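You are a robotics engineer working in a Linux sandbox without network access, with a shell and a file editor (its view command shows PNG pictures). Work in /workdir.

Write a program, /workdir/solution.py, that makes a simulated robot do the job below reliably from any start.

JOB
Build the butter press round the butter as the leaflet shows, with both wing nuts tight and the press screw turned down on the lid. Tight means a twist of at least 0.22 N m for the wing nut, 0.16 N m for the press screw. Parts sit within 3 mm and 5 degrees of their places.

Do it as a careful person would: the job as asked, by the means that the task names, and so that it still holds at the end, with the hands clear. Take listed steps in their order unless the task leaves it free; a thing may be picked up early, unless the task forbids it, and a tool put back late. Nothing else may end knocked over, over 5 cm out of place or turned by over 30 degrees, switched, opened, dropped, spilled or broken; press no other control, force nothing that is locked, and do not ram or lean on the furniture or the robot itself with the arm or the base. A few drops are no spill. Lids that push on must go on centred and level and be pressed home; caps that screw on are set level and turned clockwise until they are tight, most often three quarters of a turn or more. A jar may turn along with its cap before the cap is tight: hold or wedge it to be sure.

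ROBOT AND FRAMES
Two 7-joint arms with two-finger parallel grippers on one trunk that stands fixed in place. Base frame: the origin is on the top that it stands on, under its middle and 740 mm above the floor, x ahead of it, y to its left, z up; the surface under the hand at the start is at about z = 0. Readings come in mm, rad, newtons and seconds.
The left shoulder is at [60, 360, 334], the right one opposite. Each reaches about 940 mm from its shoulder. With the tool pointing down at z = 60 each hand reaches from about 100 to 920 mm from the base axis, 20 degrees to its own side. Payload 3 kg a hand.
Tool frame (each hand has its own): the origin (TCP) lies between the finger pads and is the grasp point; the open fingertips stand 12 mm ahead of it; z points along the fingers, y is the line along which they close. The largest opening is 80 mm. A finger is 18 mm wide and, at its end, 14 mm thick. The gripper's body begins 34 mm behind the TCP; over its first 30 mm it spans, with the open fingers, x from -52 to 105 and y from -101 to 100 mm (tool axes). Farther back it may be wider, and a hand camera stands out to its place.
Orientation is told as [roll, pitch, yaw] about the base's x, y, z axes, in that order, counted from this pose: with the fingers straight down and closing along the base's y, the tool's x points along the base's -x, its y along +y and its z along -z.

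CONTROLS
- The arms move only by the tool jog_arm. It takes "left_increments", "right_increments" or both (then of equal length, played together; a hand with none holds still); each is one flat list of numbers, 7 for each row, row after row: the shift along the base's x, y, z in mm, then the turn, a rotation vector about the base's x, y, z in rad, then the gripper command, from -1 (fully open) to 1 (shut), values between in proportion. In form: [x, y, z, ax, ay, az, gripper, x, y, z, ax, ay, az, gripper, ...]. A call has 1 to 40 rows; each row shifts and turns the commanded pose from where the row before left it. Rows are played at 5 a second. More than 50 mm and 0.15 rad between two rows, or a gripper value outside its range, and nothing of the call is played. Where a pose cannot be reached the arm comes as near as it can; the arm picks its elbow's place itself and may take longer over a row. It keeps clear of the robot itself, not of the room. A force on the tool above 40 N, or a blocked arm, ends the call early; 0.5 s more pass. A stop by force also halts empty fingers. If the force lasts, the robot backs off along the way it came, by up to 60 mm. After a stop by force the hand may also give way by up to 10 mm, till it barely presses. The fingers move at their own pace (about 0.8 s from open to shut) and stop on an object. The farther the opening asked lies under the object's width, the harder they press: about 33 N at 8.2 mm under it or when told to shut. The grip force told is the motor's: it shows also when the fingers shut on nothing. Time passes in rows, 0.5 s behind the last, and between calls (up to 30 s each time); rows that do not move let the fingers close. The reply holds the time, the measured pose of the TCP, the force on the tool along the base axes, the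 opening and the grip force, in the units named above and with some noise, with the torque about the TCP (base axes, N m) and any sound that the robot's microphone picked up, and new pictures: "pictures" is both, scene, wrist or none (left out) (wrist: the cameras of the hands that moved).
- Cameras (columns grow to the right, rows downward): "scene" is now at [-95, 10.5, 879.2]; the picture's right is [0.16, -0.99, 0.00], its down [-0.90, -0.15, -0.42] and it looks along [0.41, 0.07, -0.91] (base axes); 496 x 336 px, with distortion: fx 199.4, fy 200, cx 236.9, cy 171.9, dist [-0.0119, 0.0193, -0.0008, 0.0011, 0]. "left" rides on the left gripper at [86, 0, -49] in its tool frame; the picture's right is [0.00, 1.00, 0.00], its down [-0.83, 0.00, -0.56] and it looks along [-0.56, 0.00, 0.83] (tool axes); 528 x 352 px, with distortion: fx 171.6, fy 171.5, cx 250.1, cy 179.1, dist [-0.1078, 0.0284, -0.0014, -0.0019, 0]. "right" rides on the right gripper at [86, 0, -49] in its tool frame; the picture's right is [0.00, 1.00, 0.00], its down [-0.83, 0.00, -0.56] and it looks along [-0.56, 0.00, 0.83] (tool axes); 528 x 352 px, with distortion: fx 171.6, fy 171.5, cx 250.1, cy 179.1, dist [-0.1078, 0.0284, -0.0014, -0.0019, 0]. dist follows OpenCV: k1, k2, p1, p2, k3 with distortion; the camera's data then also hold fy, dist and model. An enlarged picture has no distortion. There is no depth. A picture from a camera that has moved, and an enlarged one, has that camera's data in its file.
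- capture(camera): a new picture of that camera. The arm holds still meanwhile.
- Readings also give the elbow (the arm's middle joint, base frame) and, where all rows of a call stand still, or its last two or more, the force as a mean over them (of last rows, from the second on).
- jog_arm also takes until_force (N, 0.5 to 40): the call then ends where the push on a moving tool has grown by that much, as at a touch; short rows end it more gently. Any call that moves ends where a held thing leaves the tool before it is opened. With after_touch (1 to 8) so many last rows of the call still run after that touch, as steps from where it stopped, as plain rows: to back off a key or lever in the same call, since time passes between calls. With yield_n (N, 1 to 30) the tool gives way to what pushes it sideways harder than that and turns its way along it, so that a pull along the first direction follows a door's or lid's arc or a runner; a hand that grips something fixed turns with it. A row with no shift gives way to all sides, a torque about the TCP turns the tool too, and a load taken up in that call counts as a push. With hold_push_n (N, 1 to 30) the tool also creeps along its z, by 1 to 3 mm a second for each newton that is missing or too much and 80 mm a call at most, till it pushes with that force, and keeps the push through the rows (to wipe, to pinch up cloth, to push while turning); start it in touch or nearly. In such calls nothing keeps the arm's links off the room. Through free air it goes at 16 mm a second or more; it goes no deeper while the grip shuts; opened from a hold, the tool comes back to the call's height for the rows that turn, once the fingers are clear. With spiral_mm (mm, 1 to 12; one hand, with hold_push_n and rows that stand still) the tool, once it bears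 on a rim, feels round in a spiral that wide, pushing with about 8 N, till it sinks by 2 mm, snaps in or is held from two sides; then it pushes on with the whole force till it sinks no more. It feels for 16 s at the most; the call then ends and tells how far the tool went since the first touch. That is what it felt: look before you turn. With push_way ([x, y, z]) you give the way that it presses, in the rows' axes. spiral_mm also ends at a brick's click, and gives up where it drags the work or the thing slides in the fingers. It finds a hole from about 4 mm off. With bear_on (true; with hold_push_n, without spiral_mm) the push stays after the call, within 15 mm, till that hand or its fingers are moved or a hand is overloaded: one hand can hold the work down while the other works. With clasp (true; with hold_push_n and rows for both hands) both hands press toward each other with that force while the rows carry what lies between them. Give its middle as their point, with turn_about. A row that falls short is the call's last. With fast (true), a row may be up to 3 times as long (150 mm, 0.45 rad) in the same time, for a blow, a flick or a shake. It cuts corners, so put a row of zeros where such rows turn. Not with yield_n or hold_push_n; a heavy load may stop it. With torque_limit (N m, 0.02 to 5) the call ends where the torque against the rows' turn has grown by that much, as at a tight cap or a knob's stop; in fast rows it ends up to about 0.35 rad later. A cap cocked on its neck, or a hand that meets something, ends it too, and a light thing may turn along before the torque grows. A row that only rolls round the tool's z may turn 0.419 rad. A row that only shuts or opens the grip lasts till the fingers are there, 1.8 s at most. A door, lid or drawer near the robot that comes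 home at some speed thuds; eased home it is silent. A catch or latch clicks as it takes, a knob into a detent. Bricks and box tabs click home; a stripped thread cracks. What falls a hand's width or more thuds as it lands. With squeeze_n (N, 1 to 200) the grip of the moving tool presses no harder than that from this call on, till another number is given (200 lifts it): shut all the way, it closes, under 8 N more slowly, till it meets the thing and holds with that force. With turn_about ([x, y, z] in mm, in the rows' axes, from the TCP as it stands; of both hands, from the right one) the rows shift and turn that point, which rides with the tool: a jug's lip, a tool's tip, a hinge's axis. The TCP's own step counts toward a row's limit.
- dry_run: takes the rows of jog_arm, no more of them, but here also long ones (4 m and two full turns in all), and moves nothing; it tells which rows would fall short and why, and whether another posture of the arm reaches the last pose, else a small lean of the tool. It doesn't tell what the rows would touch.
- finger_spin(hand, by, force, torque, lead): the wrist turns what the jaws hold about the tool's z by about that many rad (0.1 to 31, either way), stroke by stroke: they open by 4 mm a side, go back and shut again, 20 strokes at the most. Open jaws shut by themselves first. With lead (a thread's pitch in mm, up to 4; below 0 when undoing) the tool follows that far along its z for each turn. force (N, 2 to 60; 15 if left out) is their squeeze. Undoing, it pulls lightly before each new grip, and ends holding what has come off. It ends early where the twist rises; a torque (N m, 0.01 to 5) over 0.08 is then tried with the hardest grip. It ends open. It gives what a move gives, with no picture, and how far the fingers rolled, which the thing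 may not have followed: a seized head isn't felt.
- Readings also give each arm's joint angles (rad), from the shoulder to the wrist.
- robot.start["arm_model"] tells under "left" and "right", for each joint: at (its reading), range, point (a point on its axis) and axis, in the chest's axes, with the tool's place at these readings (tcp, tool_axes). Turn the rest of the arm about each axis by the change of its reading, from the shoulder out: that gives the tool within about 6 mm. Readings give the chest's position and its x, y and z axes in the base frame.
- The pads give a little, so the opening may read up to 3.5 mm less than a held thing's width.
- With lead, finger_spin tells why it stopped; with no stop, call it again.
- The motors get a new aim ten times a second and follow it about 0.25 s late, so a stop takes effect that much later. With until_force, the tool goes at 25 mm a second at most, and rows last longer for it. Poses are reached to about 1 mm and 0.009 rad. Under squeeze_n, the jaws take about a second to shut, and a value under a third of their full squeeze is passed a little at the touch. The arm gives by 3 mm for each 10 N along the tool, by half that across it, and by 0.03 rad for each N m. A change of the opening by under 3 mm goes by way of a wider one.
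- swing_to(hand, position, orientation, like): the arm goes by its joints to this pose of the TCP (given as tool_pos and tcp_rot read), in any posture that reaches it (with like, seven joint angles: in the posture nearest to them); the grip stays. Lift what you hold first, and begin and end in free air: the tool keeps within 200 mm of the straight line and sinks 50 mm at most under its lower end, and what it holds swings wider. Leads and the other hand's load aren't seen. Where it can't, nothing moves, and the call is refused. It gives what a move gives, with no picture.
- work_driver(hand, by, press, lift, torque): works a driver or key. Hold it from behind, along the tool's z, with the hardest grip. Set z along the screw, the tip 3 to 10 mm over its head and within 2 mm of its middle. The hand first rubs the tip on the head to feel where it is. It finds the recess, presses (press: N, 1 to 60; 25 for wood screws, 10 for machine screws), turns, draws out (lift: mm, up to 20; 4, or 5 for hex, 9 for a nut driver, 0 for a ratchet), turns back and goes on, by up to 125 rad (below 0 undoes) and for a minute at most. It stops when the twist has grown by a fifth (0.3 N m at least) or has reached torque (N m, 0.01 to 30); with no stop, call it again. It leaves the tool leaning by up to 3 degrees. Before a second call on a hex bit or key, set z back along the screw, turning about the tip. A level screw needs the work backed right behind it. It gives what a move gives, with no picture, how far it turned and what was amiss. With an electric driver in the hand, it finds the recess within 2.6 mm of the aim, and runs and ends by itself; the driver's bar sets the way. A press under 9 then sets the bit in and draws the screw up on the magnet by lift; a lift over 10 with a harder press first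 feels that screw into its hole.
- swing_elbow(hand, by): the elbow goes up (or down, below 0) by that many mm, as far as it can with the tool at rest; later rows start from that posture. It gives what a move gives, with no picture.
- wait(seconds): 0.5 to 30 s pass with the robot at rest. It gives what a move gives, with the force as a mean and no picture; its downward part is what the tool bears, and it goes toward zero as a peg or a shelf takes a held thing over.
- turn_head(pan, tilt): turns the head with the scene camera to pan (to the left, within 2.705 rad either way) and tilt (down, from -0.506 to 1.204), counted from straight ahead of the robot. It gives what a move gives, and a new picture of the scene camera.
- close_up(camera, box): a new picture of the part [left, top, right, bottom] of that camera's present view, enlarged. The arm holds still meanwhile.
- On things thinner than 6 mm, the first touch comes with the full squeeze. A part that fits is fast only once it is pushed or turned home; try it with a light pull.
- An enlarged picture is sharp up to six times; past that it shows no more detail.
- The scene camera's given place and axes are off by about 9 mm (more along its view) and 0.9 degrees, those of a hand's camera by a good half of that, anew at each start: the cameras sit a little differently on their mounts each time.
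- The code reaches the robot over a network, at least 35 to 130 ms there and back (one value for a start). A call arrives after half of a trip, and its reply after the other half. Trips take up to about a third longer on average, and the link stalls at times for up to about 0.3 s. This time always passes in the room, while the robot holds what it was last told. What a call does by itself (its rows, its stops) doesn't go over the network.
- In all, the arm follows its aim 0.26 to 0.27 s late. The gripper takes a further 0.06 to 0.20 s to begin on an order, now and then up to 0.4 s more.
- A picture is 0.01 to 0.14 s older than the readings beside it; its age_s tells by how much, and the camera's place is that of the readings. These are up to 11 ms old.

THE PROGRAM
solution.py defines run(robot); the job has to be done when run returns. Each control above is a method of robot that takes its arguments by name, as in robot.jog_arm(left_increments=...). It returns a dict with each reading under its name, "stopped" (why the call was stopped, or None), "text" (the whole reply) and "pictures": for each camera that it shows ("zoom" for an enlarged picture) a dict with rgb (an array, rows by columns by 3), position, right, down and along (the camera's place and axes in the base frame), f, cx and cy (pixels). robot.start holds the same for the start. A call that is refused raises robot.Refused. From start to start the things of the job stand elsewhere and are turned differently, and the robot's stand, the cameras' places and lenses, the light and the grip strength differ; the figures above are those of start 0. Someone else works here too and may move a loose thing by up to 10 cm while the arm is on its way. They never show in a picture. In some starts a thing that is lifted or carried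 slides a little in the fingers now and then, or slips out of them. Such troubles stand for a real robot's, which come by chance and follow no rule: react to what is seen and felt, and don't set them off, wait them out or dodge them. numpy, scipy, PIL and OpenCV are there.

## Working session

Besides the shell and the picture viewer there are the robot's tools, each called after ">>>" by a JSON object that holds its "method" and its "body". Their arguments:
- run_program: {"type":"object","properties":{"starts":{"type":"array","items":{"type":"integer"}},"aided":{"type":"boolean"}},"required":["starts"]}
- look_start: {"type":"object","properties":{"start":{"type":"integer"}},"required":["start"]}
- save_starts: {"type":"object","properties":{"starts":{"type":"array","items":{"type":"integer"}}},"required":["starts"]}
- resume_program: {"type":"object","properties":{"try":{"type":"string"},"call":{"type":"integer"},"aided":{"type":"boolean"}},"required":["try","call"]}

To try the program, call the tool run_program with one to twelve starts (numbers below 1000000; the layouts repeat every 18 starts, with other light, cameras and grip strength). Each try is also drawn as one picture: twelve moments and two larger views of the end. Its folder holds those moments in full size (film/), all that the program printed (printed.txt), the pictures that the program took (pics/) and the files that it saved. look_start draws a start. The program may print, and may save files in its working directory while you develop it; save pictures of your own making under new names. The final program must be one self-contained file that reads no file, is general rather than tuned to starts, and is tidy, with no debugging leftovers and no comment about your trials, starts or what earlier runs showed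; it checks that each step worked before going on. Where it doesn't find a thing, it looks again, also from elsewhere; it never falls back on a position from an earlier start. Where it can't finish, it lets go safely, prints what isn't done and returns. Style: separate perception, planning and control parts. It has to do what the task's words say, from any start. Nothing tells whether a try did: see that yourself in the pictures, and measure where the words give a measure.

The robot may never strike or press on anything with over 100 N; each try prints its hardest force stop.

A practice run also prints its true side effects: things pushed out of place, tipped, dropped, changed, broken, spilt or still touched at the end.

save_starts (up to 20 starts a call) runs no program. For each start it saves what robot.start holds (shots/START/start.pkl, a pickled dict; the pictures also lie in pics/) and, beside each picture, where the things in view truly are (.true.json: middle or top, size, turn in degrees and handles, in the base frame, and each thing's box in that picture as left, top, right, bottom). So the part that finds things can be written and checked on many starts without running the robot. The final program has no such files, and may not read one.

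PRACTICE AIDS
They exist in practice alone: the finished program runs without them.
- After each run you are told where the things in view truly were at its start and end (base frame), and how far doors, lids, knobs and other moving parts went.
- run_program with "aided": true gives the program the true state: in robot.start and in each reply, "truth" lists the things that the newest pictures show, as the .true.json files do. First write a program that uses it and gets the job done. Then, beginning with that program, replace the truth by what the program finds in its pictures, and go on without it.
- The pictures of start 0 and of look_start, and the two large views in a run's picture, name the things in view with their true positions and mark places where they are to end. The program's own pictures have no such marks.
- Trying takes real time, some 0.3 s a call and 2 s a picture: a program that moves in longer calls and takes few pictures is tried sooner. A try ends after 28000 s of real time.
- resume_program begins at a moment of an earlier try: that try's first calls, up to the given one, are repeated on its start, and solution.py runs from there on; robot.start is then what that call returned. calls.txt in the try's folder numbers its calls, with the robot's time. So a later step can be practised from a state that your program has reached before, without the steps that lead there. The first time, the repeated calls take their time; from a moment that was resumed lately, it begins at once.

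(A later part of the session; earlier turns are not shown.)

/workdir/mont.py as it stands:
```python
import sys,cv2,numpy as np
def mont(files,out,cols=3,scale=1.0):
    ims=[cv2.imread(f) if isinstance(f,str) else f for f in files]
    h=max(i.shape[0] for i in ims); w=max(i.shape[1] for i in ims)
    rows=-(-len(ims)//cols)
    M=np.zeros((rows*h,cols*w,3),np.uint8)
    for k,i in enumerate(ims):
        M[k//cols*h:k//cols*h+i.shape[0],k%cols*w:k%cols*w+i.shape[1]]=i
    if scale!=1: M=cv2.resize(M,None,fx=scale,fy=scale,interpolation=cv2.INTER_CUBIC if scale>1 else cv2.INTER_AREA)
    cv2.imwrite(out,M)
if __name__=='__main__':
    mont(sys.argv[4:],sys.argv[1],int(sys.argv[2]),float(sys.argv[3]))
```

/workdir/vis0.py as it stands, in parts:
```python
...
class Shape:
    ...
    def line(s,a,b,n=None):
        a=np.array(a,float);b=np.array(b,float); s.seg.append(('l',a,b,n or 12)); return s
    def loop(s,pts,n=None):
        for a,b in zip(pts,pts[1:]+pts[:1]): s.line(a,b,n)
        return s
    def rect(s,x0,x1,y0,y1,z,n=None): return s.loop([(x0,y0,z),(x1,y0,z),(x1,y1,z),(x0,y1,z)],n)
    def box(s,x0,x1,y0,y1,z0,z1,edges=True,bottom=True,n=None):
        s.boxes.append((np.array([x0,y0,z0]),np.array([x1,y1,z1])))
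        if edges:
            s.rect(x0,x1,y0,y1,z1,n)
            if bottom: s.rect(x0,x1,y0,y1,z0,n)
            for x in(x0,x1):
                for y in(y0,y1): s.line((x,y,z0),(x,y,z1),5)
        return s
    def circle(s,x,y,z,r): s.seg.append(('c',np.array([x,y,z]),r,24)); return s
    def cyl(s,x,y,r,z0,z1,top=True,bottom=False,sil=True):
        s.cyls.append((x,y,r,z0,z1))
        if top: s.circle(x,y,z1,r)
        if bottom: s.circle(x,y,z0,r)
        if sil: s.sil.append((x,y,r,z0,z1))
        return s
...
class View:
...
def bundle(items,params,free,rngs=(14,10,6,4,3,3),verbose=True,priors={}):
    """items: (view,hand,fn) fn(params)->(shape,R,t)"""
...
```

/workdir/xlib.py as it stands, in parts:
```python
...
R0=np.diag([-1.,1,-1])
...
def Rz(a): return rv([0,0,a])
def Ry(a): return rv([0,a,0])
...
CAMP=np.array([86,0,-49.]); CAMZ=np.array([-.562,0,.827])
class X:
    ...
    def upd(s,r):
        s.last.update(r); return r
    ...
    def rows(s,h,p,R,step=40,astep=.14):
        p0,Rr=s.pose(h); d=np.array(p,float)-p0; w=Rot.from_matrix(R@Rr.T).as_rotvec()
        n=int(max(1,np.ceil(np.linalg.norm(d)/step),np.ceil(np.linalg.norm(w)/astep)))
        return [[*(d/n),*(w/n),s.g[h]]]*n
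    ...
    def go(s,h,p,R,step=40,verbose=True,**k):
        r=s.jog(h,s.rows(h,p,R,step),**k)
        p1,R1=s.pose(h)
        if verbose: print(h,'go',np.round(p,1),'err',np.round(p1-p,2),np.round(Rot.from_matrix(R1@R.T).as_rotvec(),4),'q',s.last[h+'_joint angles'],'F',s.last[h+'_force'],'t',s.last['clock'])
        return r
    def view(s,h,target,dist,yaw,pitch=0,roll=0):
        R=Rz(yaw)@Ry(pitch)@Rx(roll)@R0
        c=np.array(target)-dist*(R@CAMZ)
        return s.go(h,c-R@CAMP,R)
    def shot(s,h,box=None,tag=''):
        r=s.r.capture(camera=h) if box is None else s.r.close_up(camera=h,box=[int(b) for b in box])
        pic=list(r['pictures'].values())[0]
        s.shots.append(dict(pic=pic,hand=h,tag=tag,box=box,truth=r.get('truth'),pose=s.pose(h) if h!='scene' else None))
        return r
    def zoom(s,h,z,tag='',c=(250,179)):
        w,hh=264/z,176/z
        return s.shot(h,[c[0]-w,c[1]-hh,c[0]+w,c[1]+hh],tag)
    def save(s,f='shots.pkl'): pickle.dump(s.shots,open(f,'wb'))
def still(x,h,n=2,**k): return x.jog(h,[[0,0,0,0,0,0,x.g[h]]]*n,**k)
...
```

View /workdir/tmp/a.png

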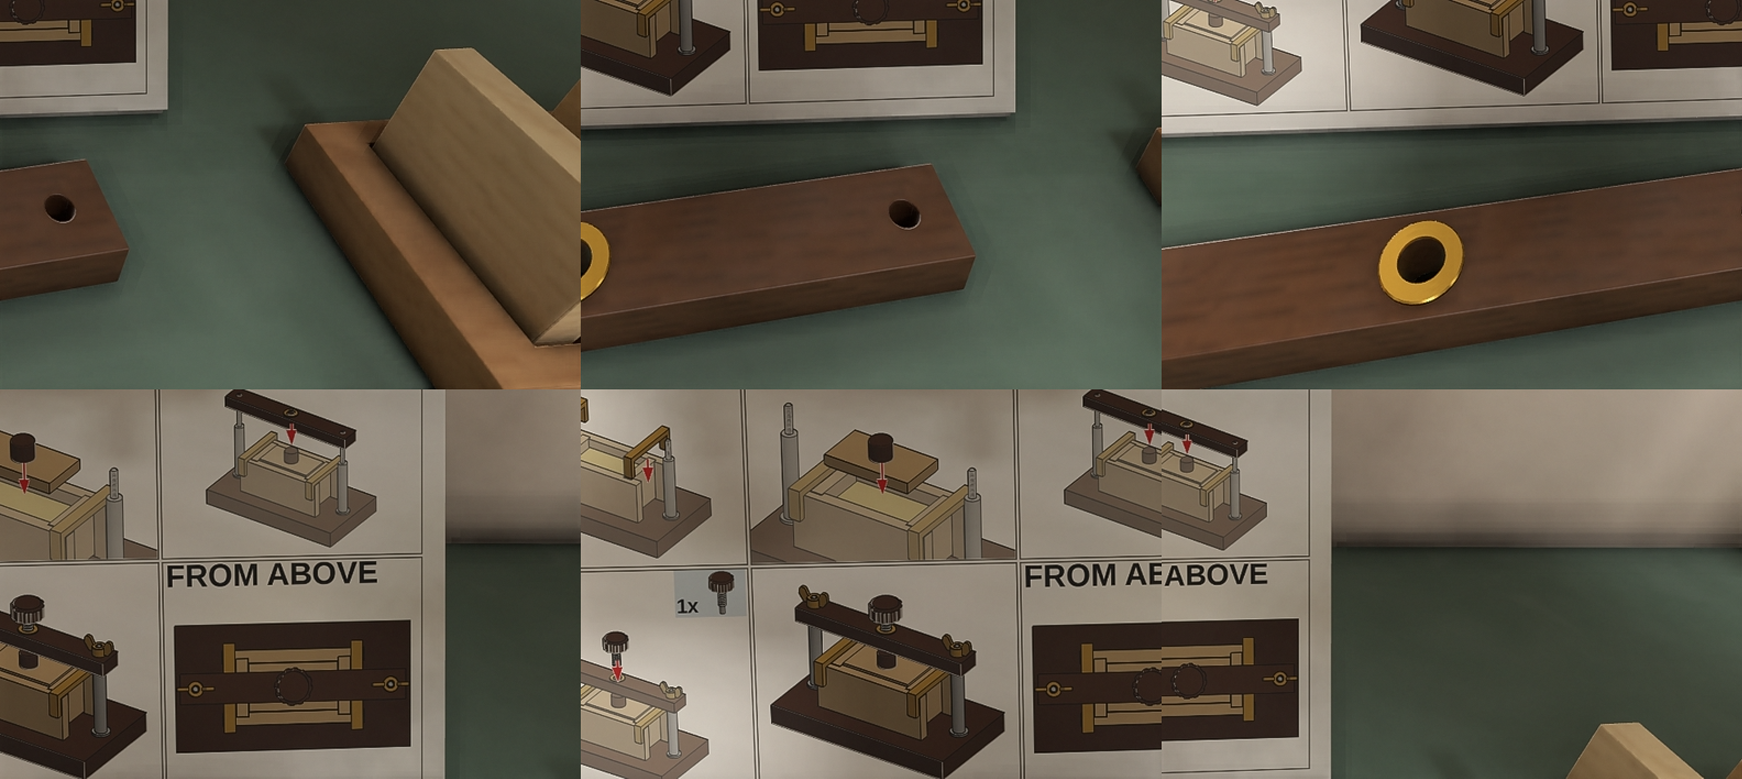

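View /workdir/tmp/b.png

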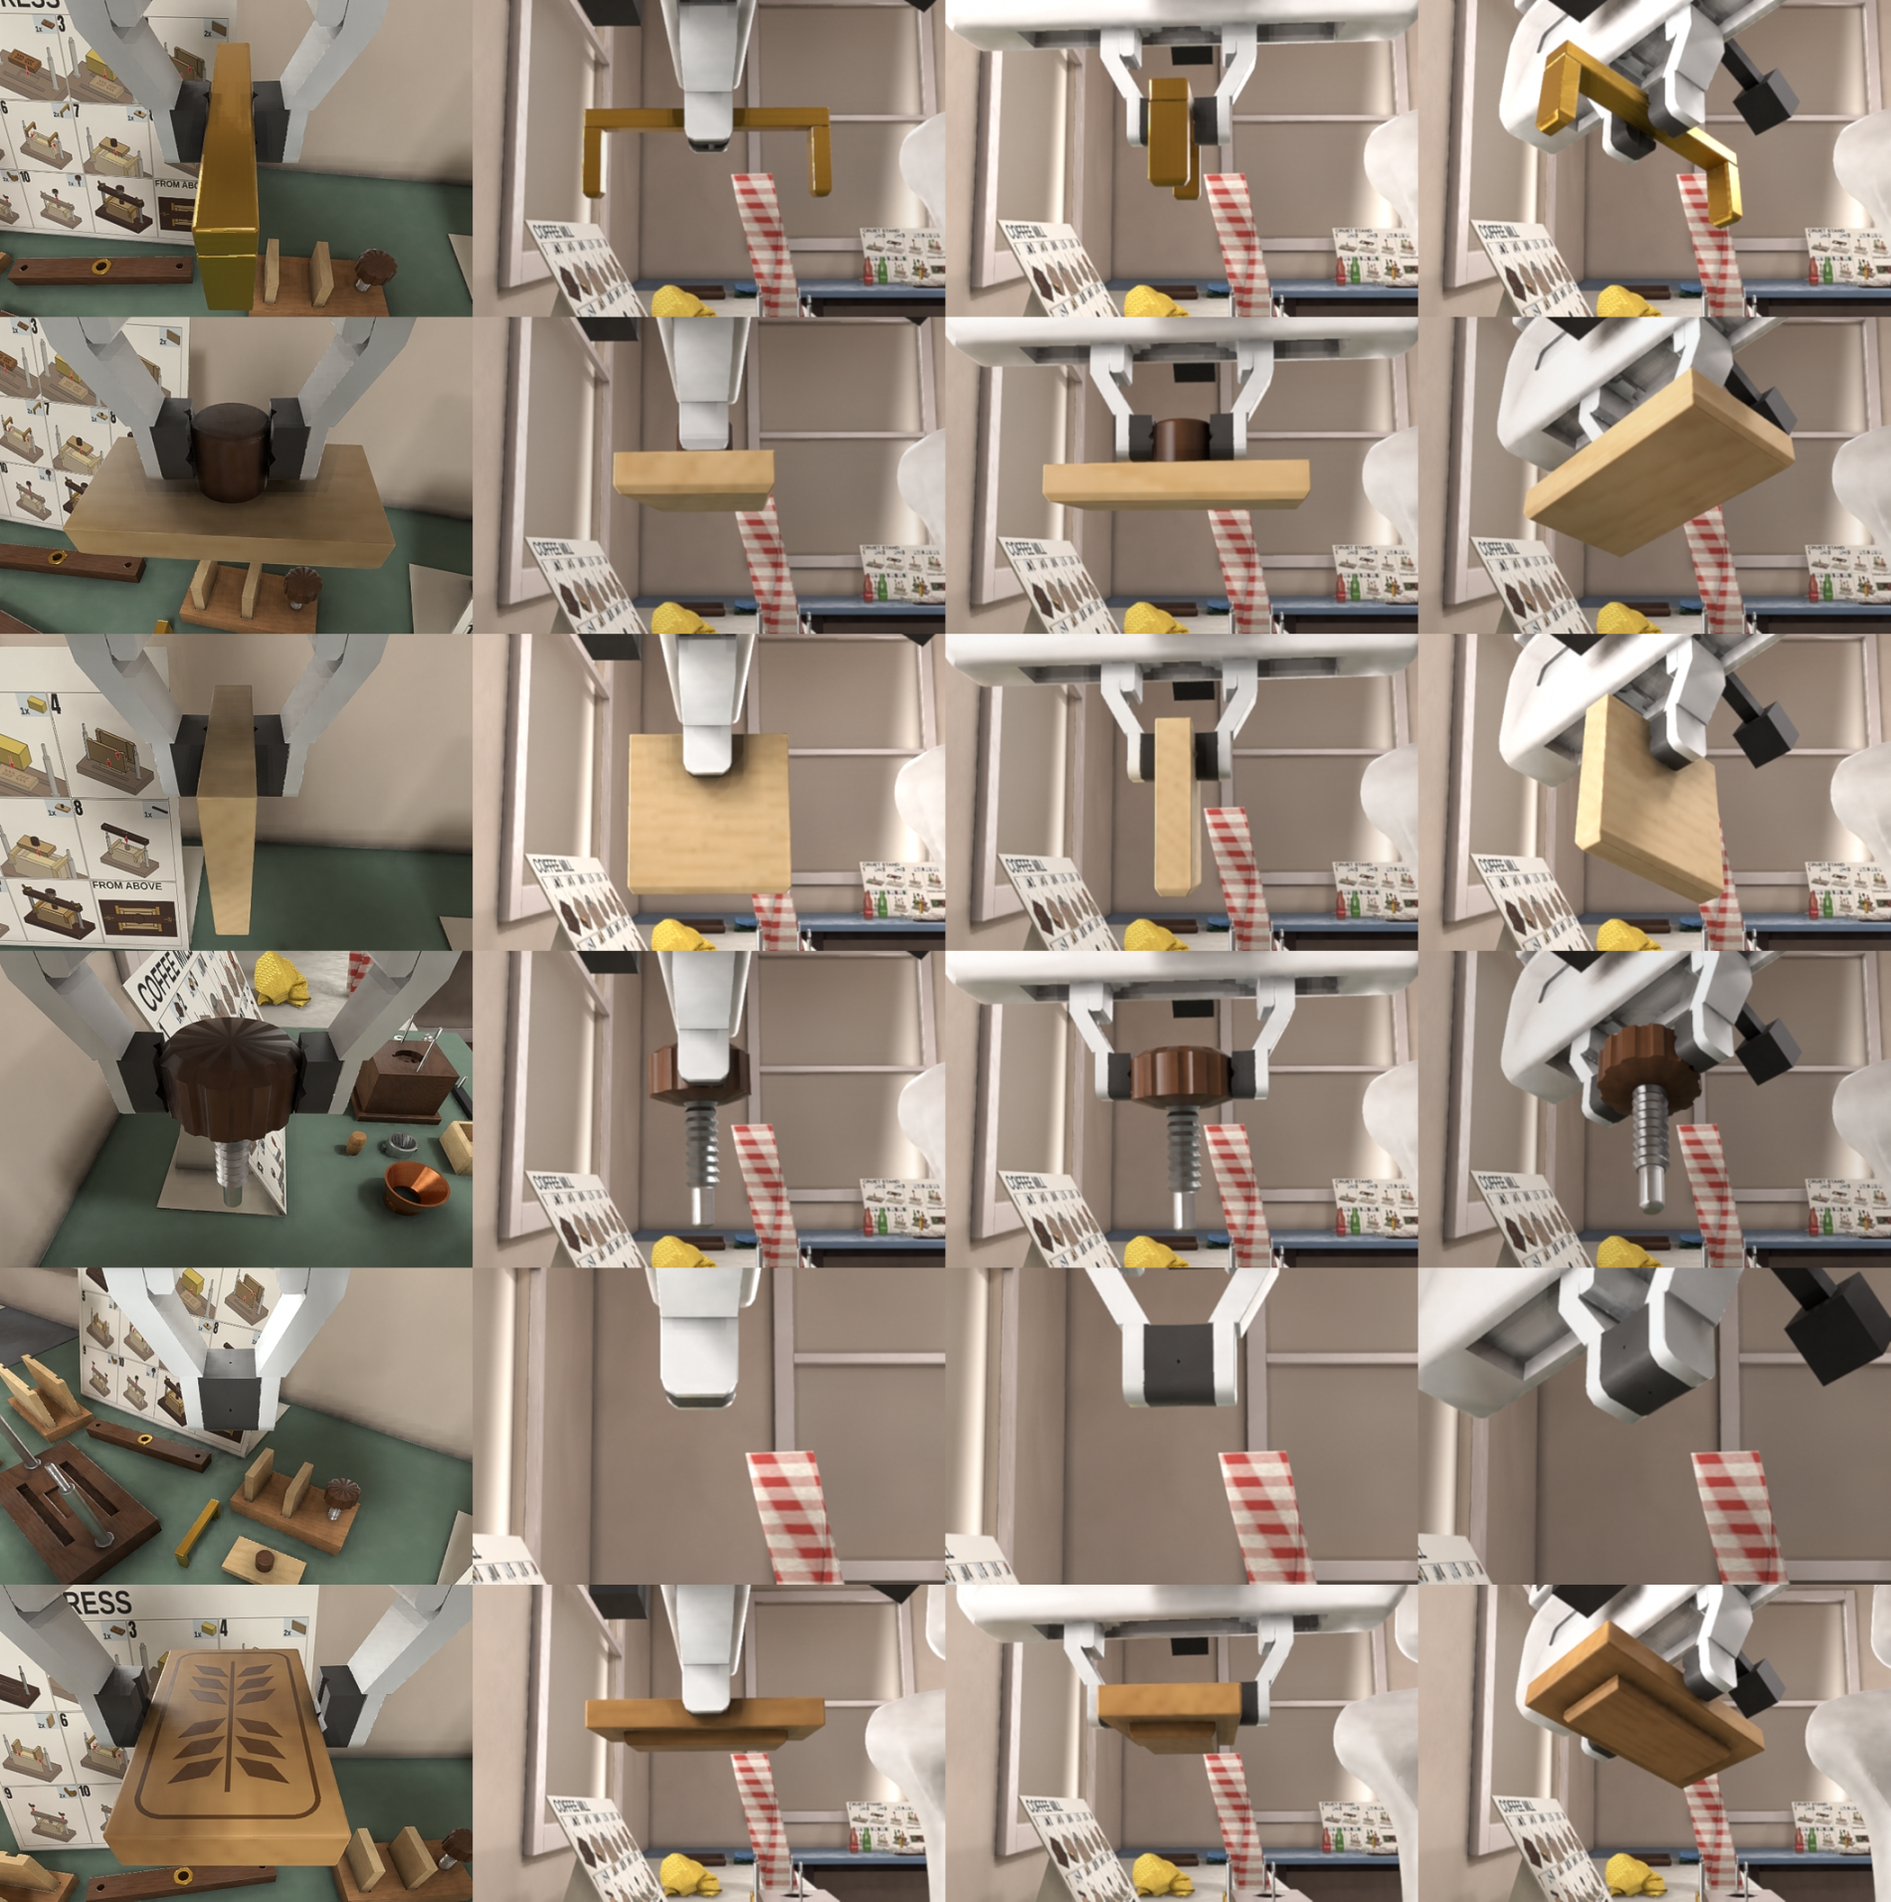

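```bash
cd /workdir; grep -B6 "^wing nut" runs/005_start0/printed.txt | cut -c1-170; cat > ba2.py <<'E'
from vis0 import *; import mont
S5=pickle.load(open('runs/005_start0/shots.pkl','rb'))
im=S5[4]['pic']['rgb'][::-1,::-1,::-1]
g=im.astype(float).mean(2); m=(g<70).astype(np.uint8); n,l,st,_=cv2.connectedComponentsWithStats(m); k=l[310,180]
c=max(cv2.findContours((l==k).astype(np.uint8),cv2.RETR_EXTERNAL,cv2.CHAIN_APPROX_NONE)[0],key=len); q=cv2.approxPolyDP(c,5,True)[:,0].astype(np.float32); print(q)
q=q[np.argsort(np.arctan2(*(q-q.mean(0)).T[::-1]))]; q+=np.sign(q-q.mean(0))*.4
H=cv2.getPerspectiveTransform(q,np.float32([[0,0],[1040,0],[1040,560],[0,560]])+20)
w=cv2.warpPerspective(im,H,(1080,600),flags=cv2.INTER_CUBIC); w=np.clip(w*1.8,0,255).astype(np.uint8)
for x in(-76.5,-63.5,63.5,76.5): cv2.line(w,(int(540+4*x),20),(int(540+4*x),90),(0,255,0))
b=np.clip(cv2.resize(S5[5]['pic']['rgb'][::-1,::-1,::-1][:,130:420],None,fx=1.7,fy=1.7,interpolation=cv2.INTER_CUBIC)*1.5,0,255).astype(np.uint8)
cv2.imwrite('tmp/a.png',np.hstack([w,b[:600]]))
E
python3 ba2.py
```

```text
clock: 154.1
left_tool_pos: [361.0, 166.6, 302.7]
left_tcp_rot: [-0.005, -1.098, [0.267, -0.604, 0.185, 2.646, 0.113, 1.096, 0.368] [0.29, -0.6, 0.164, 2.646, 0.105, 1.093, 0.377]
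right go [ 272. -255.  290.] err [ 0.7 -0.8 -0.6] [ 0.0033 -0.0014  0.002 ] q [0.435, -1.08, 0.021, 3.014, 0.021, 1.206, -0.141] F [0.2, 0.9, 0.0] t 156.4
right go [ 272. -255.   54.] err [  2.1   1.3 158.1] [0.0014 0.0033 0.    ] q [-0.527, -1.721, 1.183, 3.033, 1.201, 1.765, -1.002] F [0.7, 0.9, -0.5] t 158.6
right go [ 272. -255.   14.] err [  2.9   1.7 193.2] [-0.0018  0.0119  0.002 ] q [-0.536, -1.721, 1.208, 3.03, 1.22, 1.77, -1.009] F [-0.8, 0.3, -0.8] t 159.4
wing nut 0.0 25.6 [-0.1, -0.5, 0.5]
[[372. 210.]
 [159. 215.]
 [160. 330.]
 [372. 324.]]
```

View /workdir/tmp/a.png

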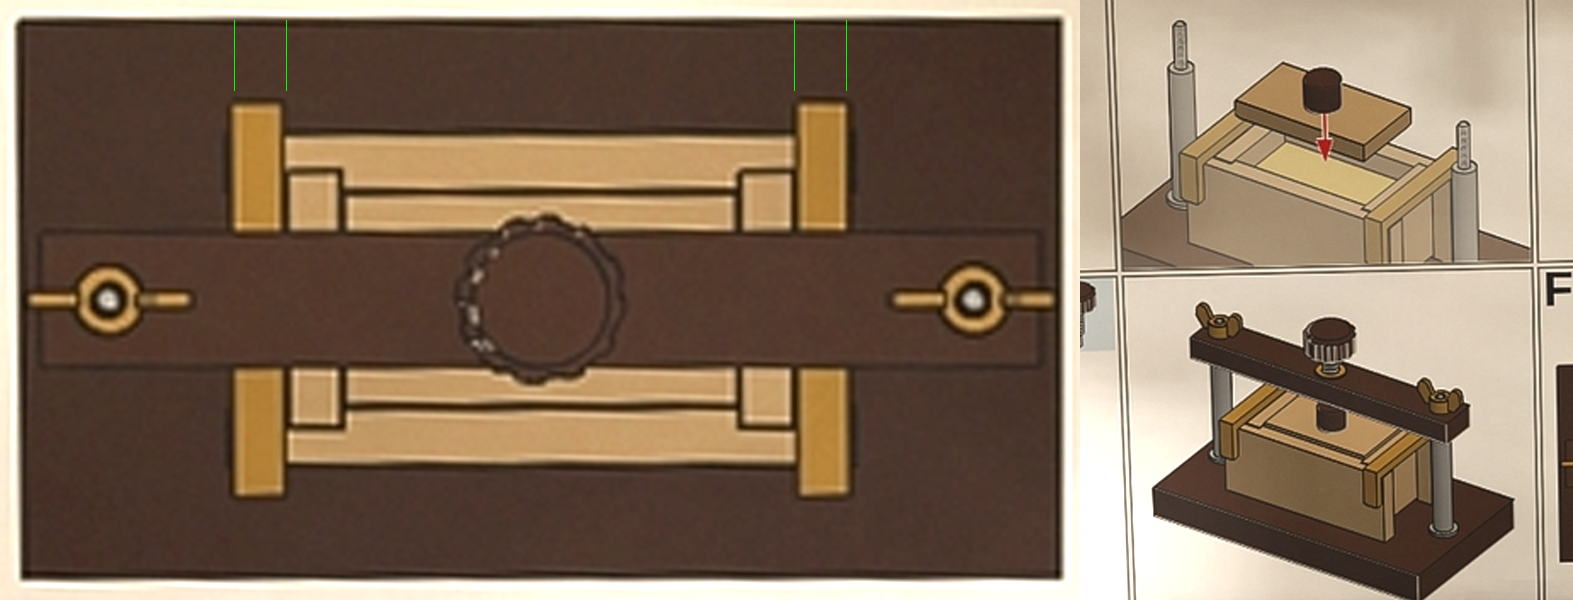

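```bash
cd /workdir; sed -i 's/s.c=np.array(\[pic\[.cx.\],pic\[.cy.\]\])/s.c=np.array([pic["cx"],pic["cy"]])-.5/' vis0.py; cat > ba3.py <<'E'
from vis0 import *; import mont
S=pickle.load(open('runs/003_start0/shots.pkl','rb')); S5=pickle.load(open('runs/005_start0/shots.pkl','rb'))
def pose(p,k): return Rz(np.radians(p[k+'a'])),np.array([p[k+'x'],p[k+'y'],0])
def board(p):
    s=Shape(); H=p['H']; s.box(-130,130,-70,70,0,H,bottom=True,n=12)
    for g in(-1,1):
        s.rect(-78.75,78.75,g*26.9,g*42.1,H,8)
        s.cyl(g*108,0,8,H,p['ph']); s.cyl(g*108,0,4,p['ph'],156,top=False)
    s.rect(-35.7,35.7,-17.6,17.6,H,8)
    return s,*pose(p,'B')
def lid(p):
    s=Shape(); s.box(-p['Ll'],p['Ll'],-p['Lw'],p['Lw'],1.5,p['Lh'],bottom=False); s.cyl(0,0,p['Lr'],p['Lh'],34,bottom=True)
    return s,*pose(p,'L')
def hold(p):
    s=Shape(); s.box(-85,85,-43,43,0,24)
    for k in('1','2'): s.box(p['E'+k]-6.5,p['E'+k]+6.5,p['Ey'+k]-32,p['Ey'+k]+32,24,72,bottom=False)
    s.cyl(p['E3'],0,20.5,60,77,top=False,sil=True)
    return s,*pose(p,'H')
def clamp(p):
    s=Shape(); L=p['Cl'];w=p['Cw'];t=p['Ct']; s.box(-w,w,-L,L,36-p['Cb'],36)
    for g in(-1,1): s.box(-w,w,*sorted([g*L,g*(L-t)]),1.5,36-p['Cb'],bottom=False)
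    return s,*pose(p,'C')
P=dict(H=26,ph=123.5,Bx=291.1,By=64.7,Ba=-99.5,rx=-3.6,ry=-2.5,rz=6,ra=-5,rb=11,rc=-9,Lx=366,Ly=-233,La=-74,Ll=49,Lw=26.5,Lh=12,Lr=12,Hx=475,Hy=-218,Ha=-86,E1=-59.5,E2=0,E3=58,Ey1=0,Ey2=0,Cx=357,Cy=-133,Ca=-82,Cl=49.5,Cw=6.5,Ct=7,Cb=7)
V=lambda i:View(S[i]['pic'])
items=[(V(i),'r',board) for i in (1,4,7,10,13)]+[(V(i),'r',clamp) for i in(18,19,20)]+[(V(i),'r',lid) for i in(21,22,23)]+[(V(i),'r',hold) for i in(24,25,26)]
cal=['r'+k for k in 'xyzabc']; po=[a+b for a in 'BLHC' for b in 'xya']
P,ims=bundle(items,P,cal+po+['H','ph'],rngs=(12,8))
P,ims=bundle(items,P,cal+po+'f H ph Ll Lw Lh Lr E1 E2 E3 Ey1 Ey2 Cl Cw Ct Cb'.split(),rngs=(6,4,3))
mont.mont([ims[i] for i in (5,6,8,9,11,12)],'tmp/a.png',3,.6)
pickle.dump(P,open('tmp/P.pkl','wb'))
E
cat > ba4.py <<'E'
from vis0 import *; import mont
S=pickle.load(open('runs/003_start0/shots.pkl','rb')); S5=pickle.load(open('runs/005_start0/shots.pkl','rb'))
def pose(p,k): return Rz(np.radians(p[k+'a'])),np.array([p[k+'x'],p[k+'y'],0])
def plate(p):
    s=Shape(); s.box(-49,49,-26.5,26.5,p['Pz'],18); return s,*pose(p,'P')
def butter(p):
    s=Shape(); s.box(-p['Ul'],p['Ul'],-p['Uw'],p['Uw'],4,44,bottom=False); return s,*pose(p,'U')
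def sides(p):
    s=Shape(); s.box(-p['Gl'],p['Gl'],-p['Gw'],p['Gw'],0,18)
    for k in '12':
        y=p['S'+k]; x=p['Sx'+k]; s.box(x-78,x+78,y-7,y+7,18,82,edges=False); a,b,d=p['g0'],p['g1'],7-p['gd']
        pts=[(-78,-7),(78,-7),(78,7),(b,7),(b,d),(a,d),(a,7),(-a,7),(-a,d),(-b,d),(-b,7),(-78,7)]
        s.loop([(x+u,y+v,82) for u,v in pts],6)
        for u in(-78,78):
            for v in(-7,7): s.line((x+u,y+v,20),(x+u,y+v,82),6)
    return s,*pose(p,'G')
def bar(p):
    s=Shape(); s.box(-125,125,-17,17,0,p['Xh'],n=20); s.circle(0,0,22,p['Xr']); s.circle(0,0,22,p['Xi'])
    for g in(-1,1): s.circle(g*108,0,p['Xh'],p['Xo'])
    return s,*pose(p,'X')
P=dict(Px=258,Py=298,Pa=-82,Pz=8,Ux=237,Uy=472,Ua=-117,Ul=46,Uw=24,Gx=435,Gy=320,Ga=-100,Gl=88,Gw=45,S1=-26,S2=26,Sx1=0,Sx2=0,g0=49.5,g1=63.5,gd=5,Xx=463,Xy=74,Xa=-81,Xh=20,Xr=12,Xi=7,Xo=4.7)
V=lambda i:View(S[i]['pic'])
items=[(V(i),'l',plate) for i in (30,32,33)]+[(V(i),'l',butter) for i in(35,)]+[(V(i),'l',sides) for i in(36,37,38)]+[(V(i),'l',bar) for i in(39,40)]
cal=['l'+k for k in 'xyzabc']; po=[a+b for a in 'PUGX' for b in 'xya']
P,ims=bundle(items,P,cal,rngs=(30,20,14,10))
P,ims=bundle(items,P,cal+po+'Gl Gw S1 S2 Sx1 Sx2'.split(),rngs=(12,8,6))
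P,ims=bundle(items,P,cal+po+'f Pz Ul Uw Gl Gw S1 S2 Sx1 Sx2 g0 g1 gd Xh Xr Xi Xo'.split(),rngs=(6,4,3))
mont.mont([ims[i] for i in (2,3,4,6,7,8)],'tmp/b.png',3,.6)
pickle.dump(P,open('tmp/PL.pkl','wb'))
E
export OMP_NUM_THREADS=1; (python3 ba3.py > tmp/o3.txt 2>&1 &) ; python3 ba4.py; sleep 15; cat tmp/o3.txt
```

```text
{'lx': -3.55, 'ly': 3.49, 'lz': 12.88, 'la': -3.26, 'lb': 8.99, 'lc': 4.91}
med res [0.16, 0.86, 0.43, 2.46, 0.49, 0.82, 0.6, 0.43, 0.64]
{'lx': -3.28, 'ly': 3.09, 'lz': 12.41, 'la': -3.41, 'lb': 8.92, 'lc': 4.12, 'Px': 257.82, 'Py': 298.03, 'Pa': -81.93, 'Ux': 236.34, 'Uy': 471.64, 'Ua': -116.9, 'Gx': 434.2, 'Gy': 321.14, 'Ga': -100.05, 'Xx': 462.72, 'Xy': 74.11, 'Xa': -80.95, 'Gl': 90.73, 'Gw': 47.52, 'S1': -25.41, 'S2': 26.79, 'Sx1': 0.39, 'Sx2': 0.32}
med res [0.67, 0.61, 0.6, 0.97, 0.33, 0.41, 0.33, 0.31, 0.7]
{'lx': -3.28, 'ly': 3.09, 'lz': 12.41, 'la': -3.41, 'lb': 8.92, 'lc': 4.12, 'Px': 257.82, 'Py': 298.03, 'Pa': -81.93, 'Ux': 236.34, 'Uy': 471.64, 'Ua': -116.9, 'Gx': 434.2, 'Gy': 321.14, 'Ga': -100.05, 'Xx': 462.72, 'Xy': 74.11, 'Xa': -80.95, 'f': 0.0, 'Pz': 8.0, 'Ul': 46.0, 'Uw': 24.0, 'Gl': 90.73, 'Gw': 47.52, 'S1': -25.41, 'S2': 26.79, 'Sx1': 0.39, 'Sx2': 0.32, 'g0': 49.5, 'g1': 63.5, 'gd': 5.0, 'Xh': 20.0, 'Xr': 12.0, 'Xi': 7.0, 'Xo': 4.7}
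med res [0.69, 0.6, 0.63, 0.59, 0.32, 0.33, 0.33, 0.3, 0.63]
```

```bash
cd /workdir; sleep 10; cat tmp/o3.txt | tail -2; python3 mont.py tmp/c.png 1 .85 tmp/a.png tmp/b.png
```

```text
{'rx': -3.36, 'ry': -2.1, 'rz': 7.86, 'ra': -2.48, 'rb': 10.05, 'rc': -6.65, 'Bx': 291.21, 'By': 64.62, 'Ba': -99.69, 'Lx': 365.79, 'Ly': -232.22, 'La': -74.18, 'Hx': 475.18, 'Hy': -218.04, 'Ha': -86.03, 'Cx': 356.85, 'Cy': -133.16, 'Ca': -81.7, 'f': -0.27, 'H': 27.33, 'ph': 125.5, 'Ll': 48.84, 'Lw': 26.45, 'Lh': 14.14, 'Lr': 11.76, 'E1': -60.06, 'E2': -0.08, 'E3': 57.46, 'Ey1': 0.05, 'Ey2': 0.04, 'Cl': 49.21, 'Cw': 6.48, 'Ct': 7.34, 'Cb': 7.14}
med res [0.24, 0.24, 0.19, 0.22, 0.16, 0.31, 0.28, 0.41, 0.19, 0.28, 0.2, 0.25, 0.2, 0.13]
```

View /workdir/tmp/c.png

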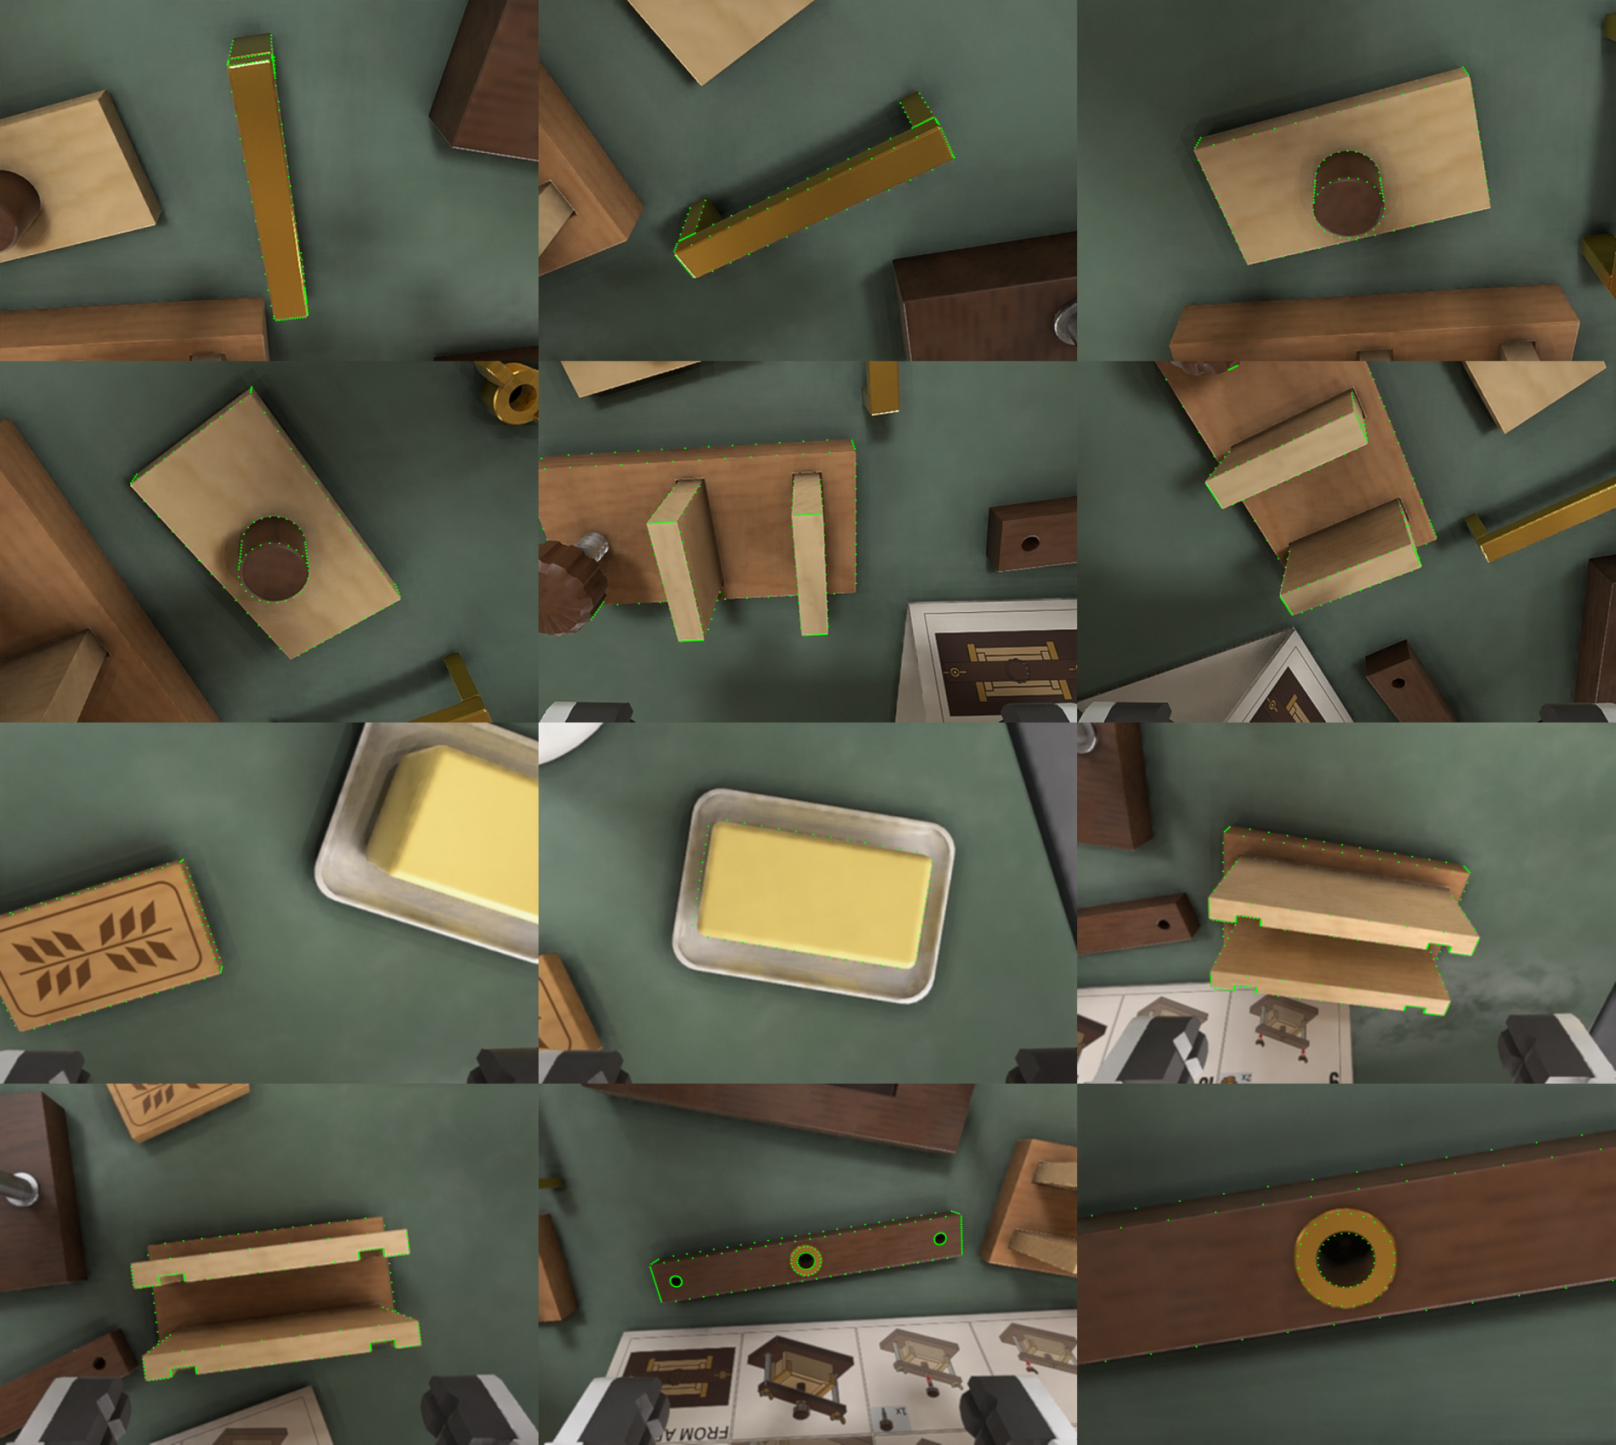

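```bash
mkdir -p /workdir/src && cd /workdir/src && cat > a_geometry.py <<'E'
"""Builds the butter press round the butter, step by step as its leaflet shows.

Lengths are in mm, angles in rad, and poses are 4 x 4 matrices in the base frame.
The file has five parts: geometry, the kit, perception, planning and control,
and at the end the job itself.
"""
import itertools
from dataclasses import dataclass, field

import cv2
import numpy as np
from scipy.spatial.transform import Rotation

# ======================================================================================
# Geometry
# ======================================================================================

UP = np.array([0.0, 0.0, 1.0])


def shift(x=0.0, y=0.0, z=0.0):
    pose = np.eye(4)
    pose[:3, 3] = x, y, z
    return pose


def turn(x=0.0, y=0.0, z=0.0):
    """The pose that turns by the rotation vector (x, y, z)."""
    pose = np.eye(4)
    pose[:3, :3] = cv2.Rodrigues(np.array([x, y, z], float))[0]
    return pose


def inverse(pose):
    result = np.eye(4)
    result[:3, :3] = pose[:3, :3].T
    result[:3, 3] = -pose[:3, :3].T @ pose[:3, 3]
    return result


def apply(pose, points):
    return np.asarray(points, float) @ pose[:3, :3].T + pose[:3, 3]


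def rotation_vector(pose):
    return Rotation.from_matrix(pose[:3, :3]).as_rotvec()


def difference(start, end):
    """Shift and rotation vector, in base axes, that lead from one pose to another."""
    return np.r_[end[:3, 3] - start[:3, 3], rotation_vector(end[:3, :3] @ start[:3, :3].T)]


def advance(pose, step):
    """The opposite of difference."""
    result = turn(*step[3:]) @ pose
    result[:3, 3] = pose[:3, 3] + step[:3]
    return result


def heading(pose):
    return float(np.arctan2(pose[1, 0], pose[0, 0]))


def wrap(angle):
    return (angle + np.pi) % (2 * np.pi) - np.pi


def unit(vectors):
    return vectors / (np.linalg.norm(vectors, axis=-1, keepdims=True) + 1e-12)


def norm(vector):
    return float(np.linalg.norm(vector))


DOWN = np.diag([-1.0, 1.0, -1.0, 1.0])       # the tool at roll, pitch and yaw of zero


class Shape:
    """A rigid thing: solid boxes and upright cylinders, and the edges a camera can follow."""

    SPACING = 3.0

    def __init__(self):
        self.boxes, self.cylinders = [], []
        self.points, self.tangents = np.zeros((0, 3)), np.zeros((0, 3))

    def _add_edge(self, points, tangents):
        self.points = np.vstack([self.points, points])
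        self.tangents = np.vstack([self.tangents, unit(tangents)])

    def line(self, start, end):
        start, span = np.array(start, float), np.subtract(end, start)
        count = int(np.clip(norm(span) / self.SPACING, 3, 24))
        steps = np.linspace(0, 1, count + 2)[1:-1, None]
        self._add_edge(start + steps * span, np.tile(span, (count, 1)))
        return self

    def loop(self, corners):
        for start, end in zip(corners, corners[1:] + corners[:1]):
            self.line(start, end)
        return self

    def rectangle(self, x, y, z):
        return self.loop([(x[0], y[0], z), (x[1], y[0], z), (x[1], y[1], z), (x[0], y[1], z)])

    def circle(self, x, y, z, radius):
        angles = np.linspace(0, 2 * np.pi, int(np.clip(3 * radius, 14, 40)), endpoint=False)
        outward = np.c_[np.cos(angles), np.sin(angles), 0 * angles]
        self._add_edge([x, y, z] + radius * outward, np.cross(UP, outward))
        return self

    def solid(self, x, y, z):
        self.boxes.append(np.sort(np.array([x, y, z], float), axis=1).T)
        return self

    def box(self, x, y, z, chamfer=0.0):
        """A solid box with its edges; the lower ones may be chamfered."""
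        self.solid(x, y, (z[0] + chamfer, z[1]))
        self.rectangle(x, y, z[1]).rectangle(x, y, z[0] + chamfer)
        for corner in itertools.product(x, y):
            self.line((*corner, z[0] + chamfer), (*corner, z[1]))
        if chamfer:
            x, y = ((low + chamfer, high - chamfer) for low, high in (sorted(x), sorted(y)))
            self.solid(x, y, z).rectangle(x, y, z[0])
        return self

    def cylinder(self, x, y, radius, z, rims=()):
        self.cylinders.append((x, y, radius, *z))
        for height in rims:
            self.circle(x, y, height, radius)
        return self

    def hull_boxes(self):
        """Lower and upper corners of boxes that hold all the solids."""
        rounds = [[(x - r, y - r, low), (x + r, y + r, high)] for x, y, r, low, high in self.cylinders]
        return np.array(self.boxes + rounds, float)

    def corners(self):
        boxes = self.hull_boxes()
        return np.array(list(itertools.product(*zip(boxes[:, 0].min(0), boxes[:, 1].max(0)))))

    def centre(self):
        return self.corners().mean(0)

    def edges_from(self, eye):
        """Points and tangents of all edges, with the cylinders' outlines as seen from eye."""
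        points, tangents = [self.points], [self.tangents]
        for x, y, radius, low, high in self.cylinders:
            distance = np.hypot(eye[0] - x, eye[1] - y)
            if distance > radius:
                heights = np.linspace(low, high, int(np.clip((high - low) / 2.5, 4, 14)) + 2)[1:-1]
                toward = np.arctan2(eye[1] - y, eye[0] - x)
                for angle in toward + np.array([-1, 1]) * np.arccos(radius / distance):
                    foot = [x + radius * np.cos(angle), y + radius * np.sin(angle), 0]
                    points.append(foot + heights[:, None] * UP)
                    tangents.append(np.tile(UP, (len(heights), 1)))
        return np.vstack(points), np.vstack(tangents)

    def blocks(self, eye, points, shrink=0.2):
        """Which of the straight ways from eye to the points pass through a solid."""
        way = points - eye
        way[np.abs(way) < 1e-9] = 1e-9
        blocked = np.zeros(len(points), bool)
        for low, high in self.boxes:
            a, b = (low + shrink - eye) / way, (high - shrink - eye) / way
            blocked |= np.minimum(a, b).max(1).clip(min=0) < np.maximum(a, b).min(1).clip(max=1)
        for x, y, radius, low, high in self.cylinders:
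            offset = eye[:2] - [x, y]
            square = (way[:, :2] ** 2).sum(1)
            middle = -way[:, :2] @ offset / square
            half = middle ** 2 - (offset @ offset - (radius - shrink) ** 2) / square
            half = np.sqrt(half.clip(min=0))
            a, b = (low + shrink - eye[2]) / way[:, 2], (high - shrink - eye[2]) / way[:, 2]
            enter = np.maximum(middle - half, np.minimum(a, b)).clip(min=0)
            blocked |= enter < np.minimum(middle + half, np.maximum(a, b)).clip(max=1)
        return blocked


def span(half):
    return (-half, half)
E
cd /workdir; cat > e4.py <<'E'
def run(robot):
    x=X(robot)
    def both(pl,Rl,pr,Rr):
        a=x.rows('left',pl,Rl); b=x.rows('right',pr,Rr); n=max(len(a),len(b))+1
        z=[[0,0,0,0,0,0,-1]]
        a=a+z*(n-len(a)); b=b+z*(n-len(b))
        r=x.upd(robot.jog_arm(left_increments=[float(v) for r in a for v in r],right_increments=[float(v) for r in b for v in r]))
        if r['stopped']: print(r['stopped'])
    def cam(c,yaw,pitch):
        R=Rz(yaw)@Ry(pitch)@R0; return np.array(c)-R@CAMP,R
    pl,_=x.pose('left'); pr,_=x.pose('right')
    both([pl[0],pl[1],390],R0,[pr[0],pr[1],390],R0)
    both(*cam([400,360,440],0,.596),*cam([400,-240,440],0,.596))
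    x.shot('left',[109,60,391,248],'survey'); x.shot('right',[109,60,391,248],'survey'); x.shot('right',None,'wide')
    print(x.last['left_joint angles'],x.last['right_joint angles'])
    B=[t for t in robot.start['truth'] if t['name']=='press board'][0]['centre']; B=np.array([B[0],B[1],40])
    for h,sg in(('right',1),('left',-1)):
        x.go(h,*cam([400,60,430],0,.5)); still(x,h,1); x.shot(h,[118,80,382,256],'mid')
        for yaw,pitch,d in((1.4*sg,.45,300),(-.3*sg,.05,300)):
            x.view(h,B,d,yaw,pitch); still(x,h,1); x.zoom(h,1.8,'cal')
        x.go(h,*cam([400,60,430],0,.5))
        x.go(h,*cam([400,-240 if sg>0 else 360,440],0,.596))
    for s in x.shots: s['truth0']=robot.start['truth']
    x.save()
E
cat xlib.py e4.py > solution.py
```

```text
(no output)
```

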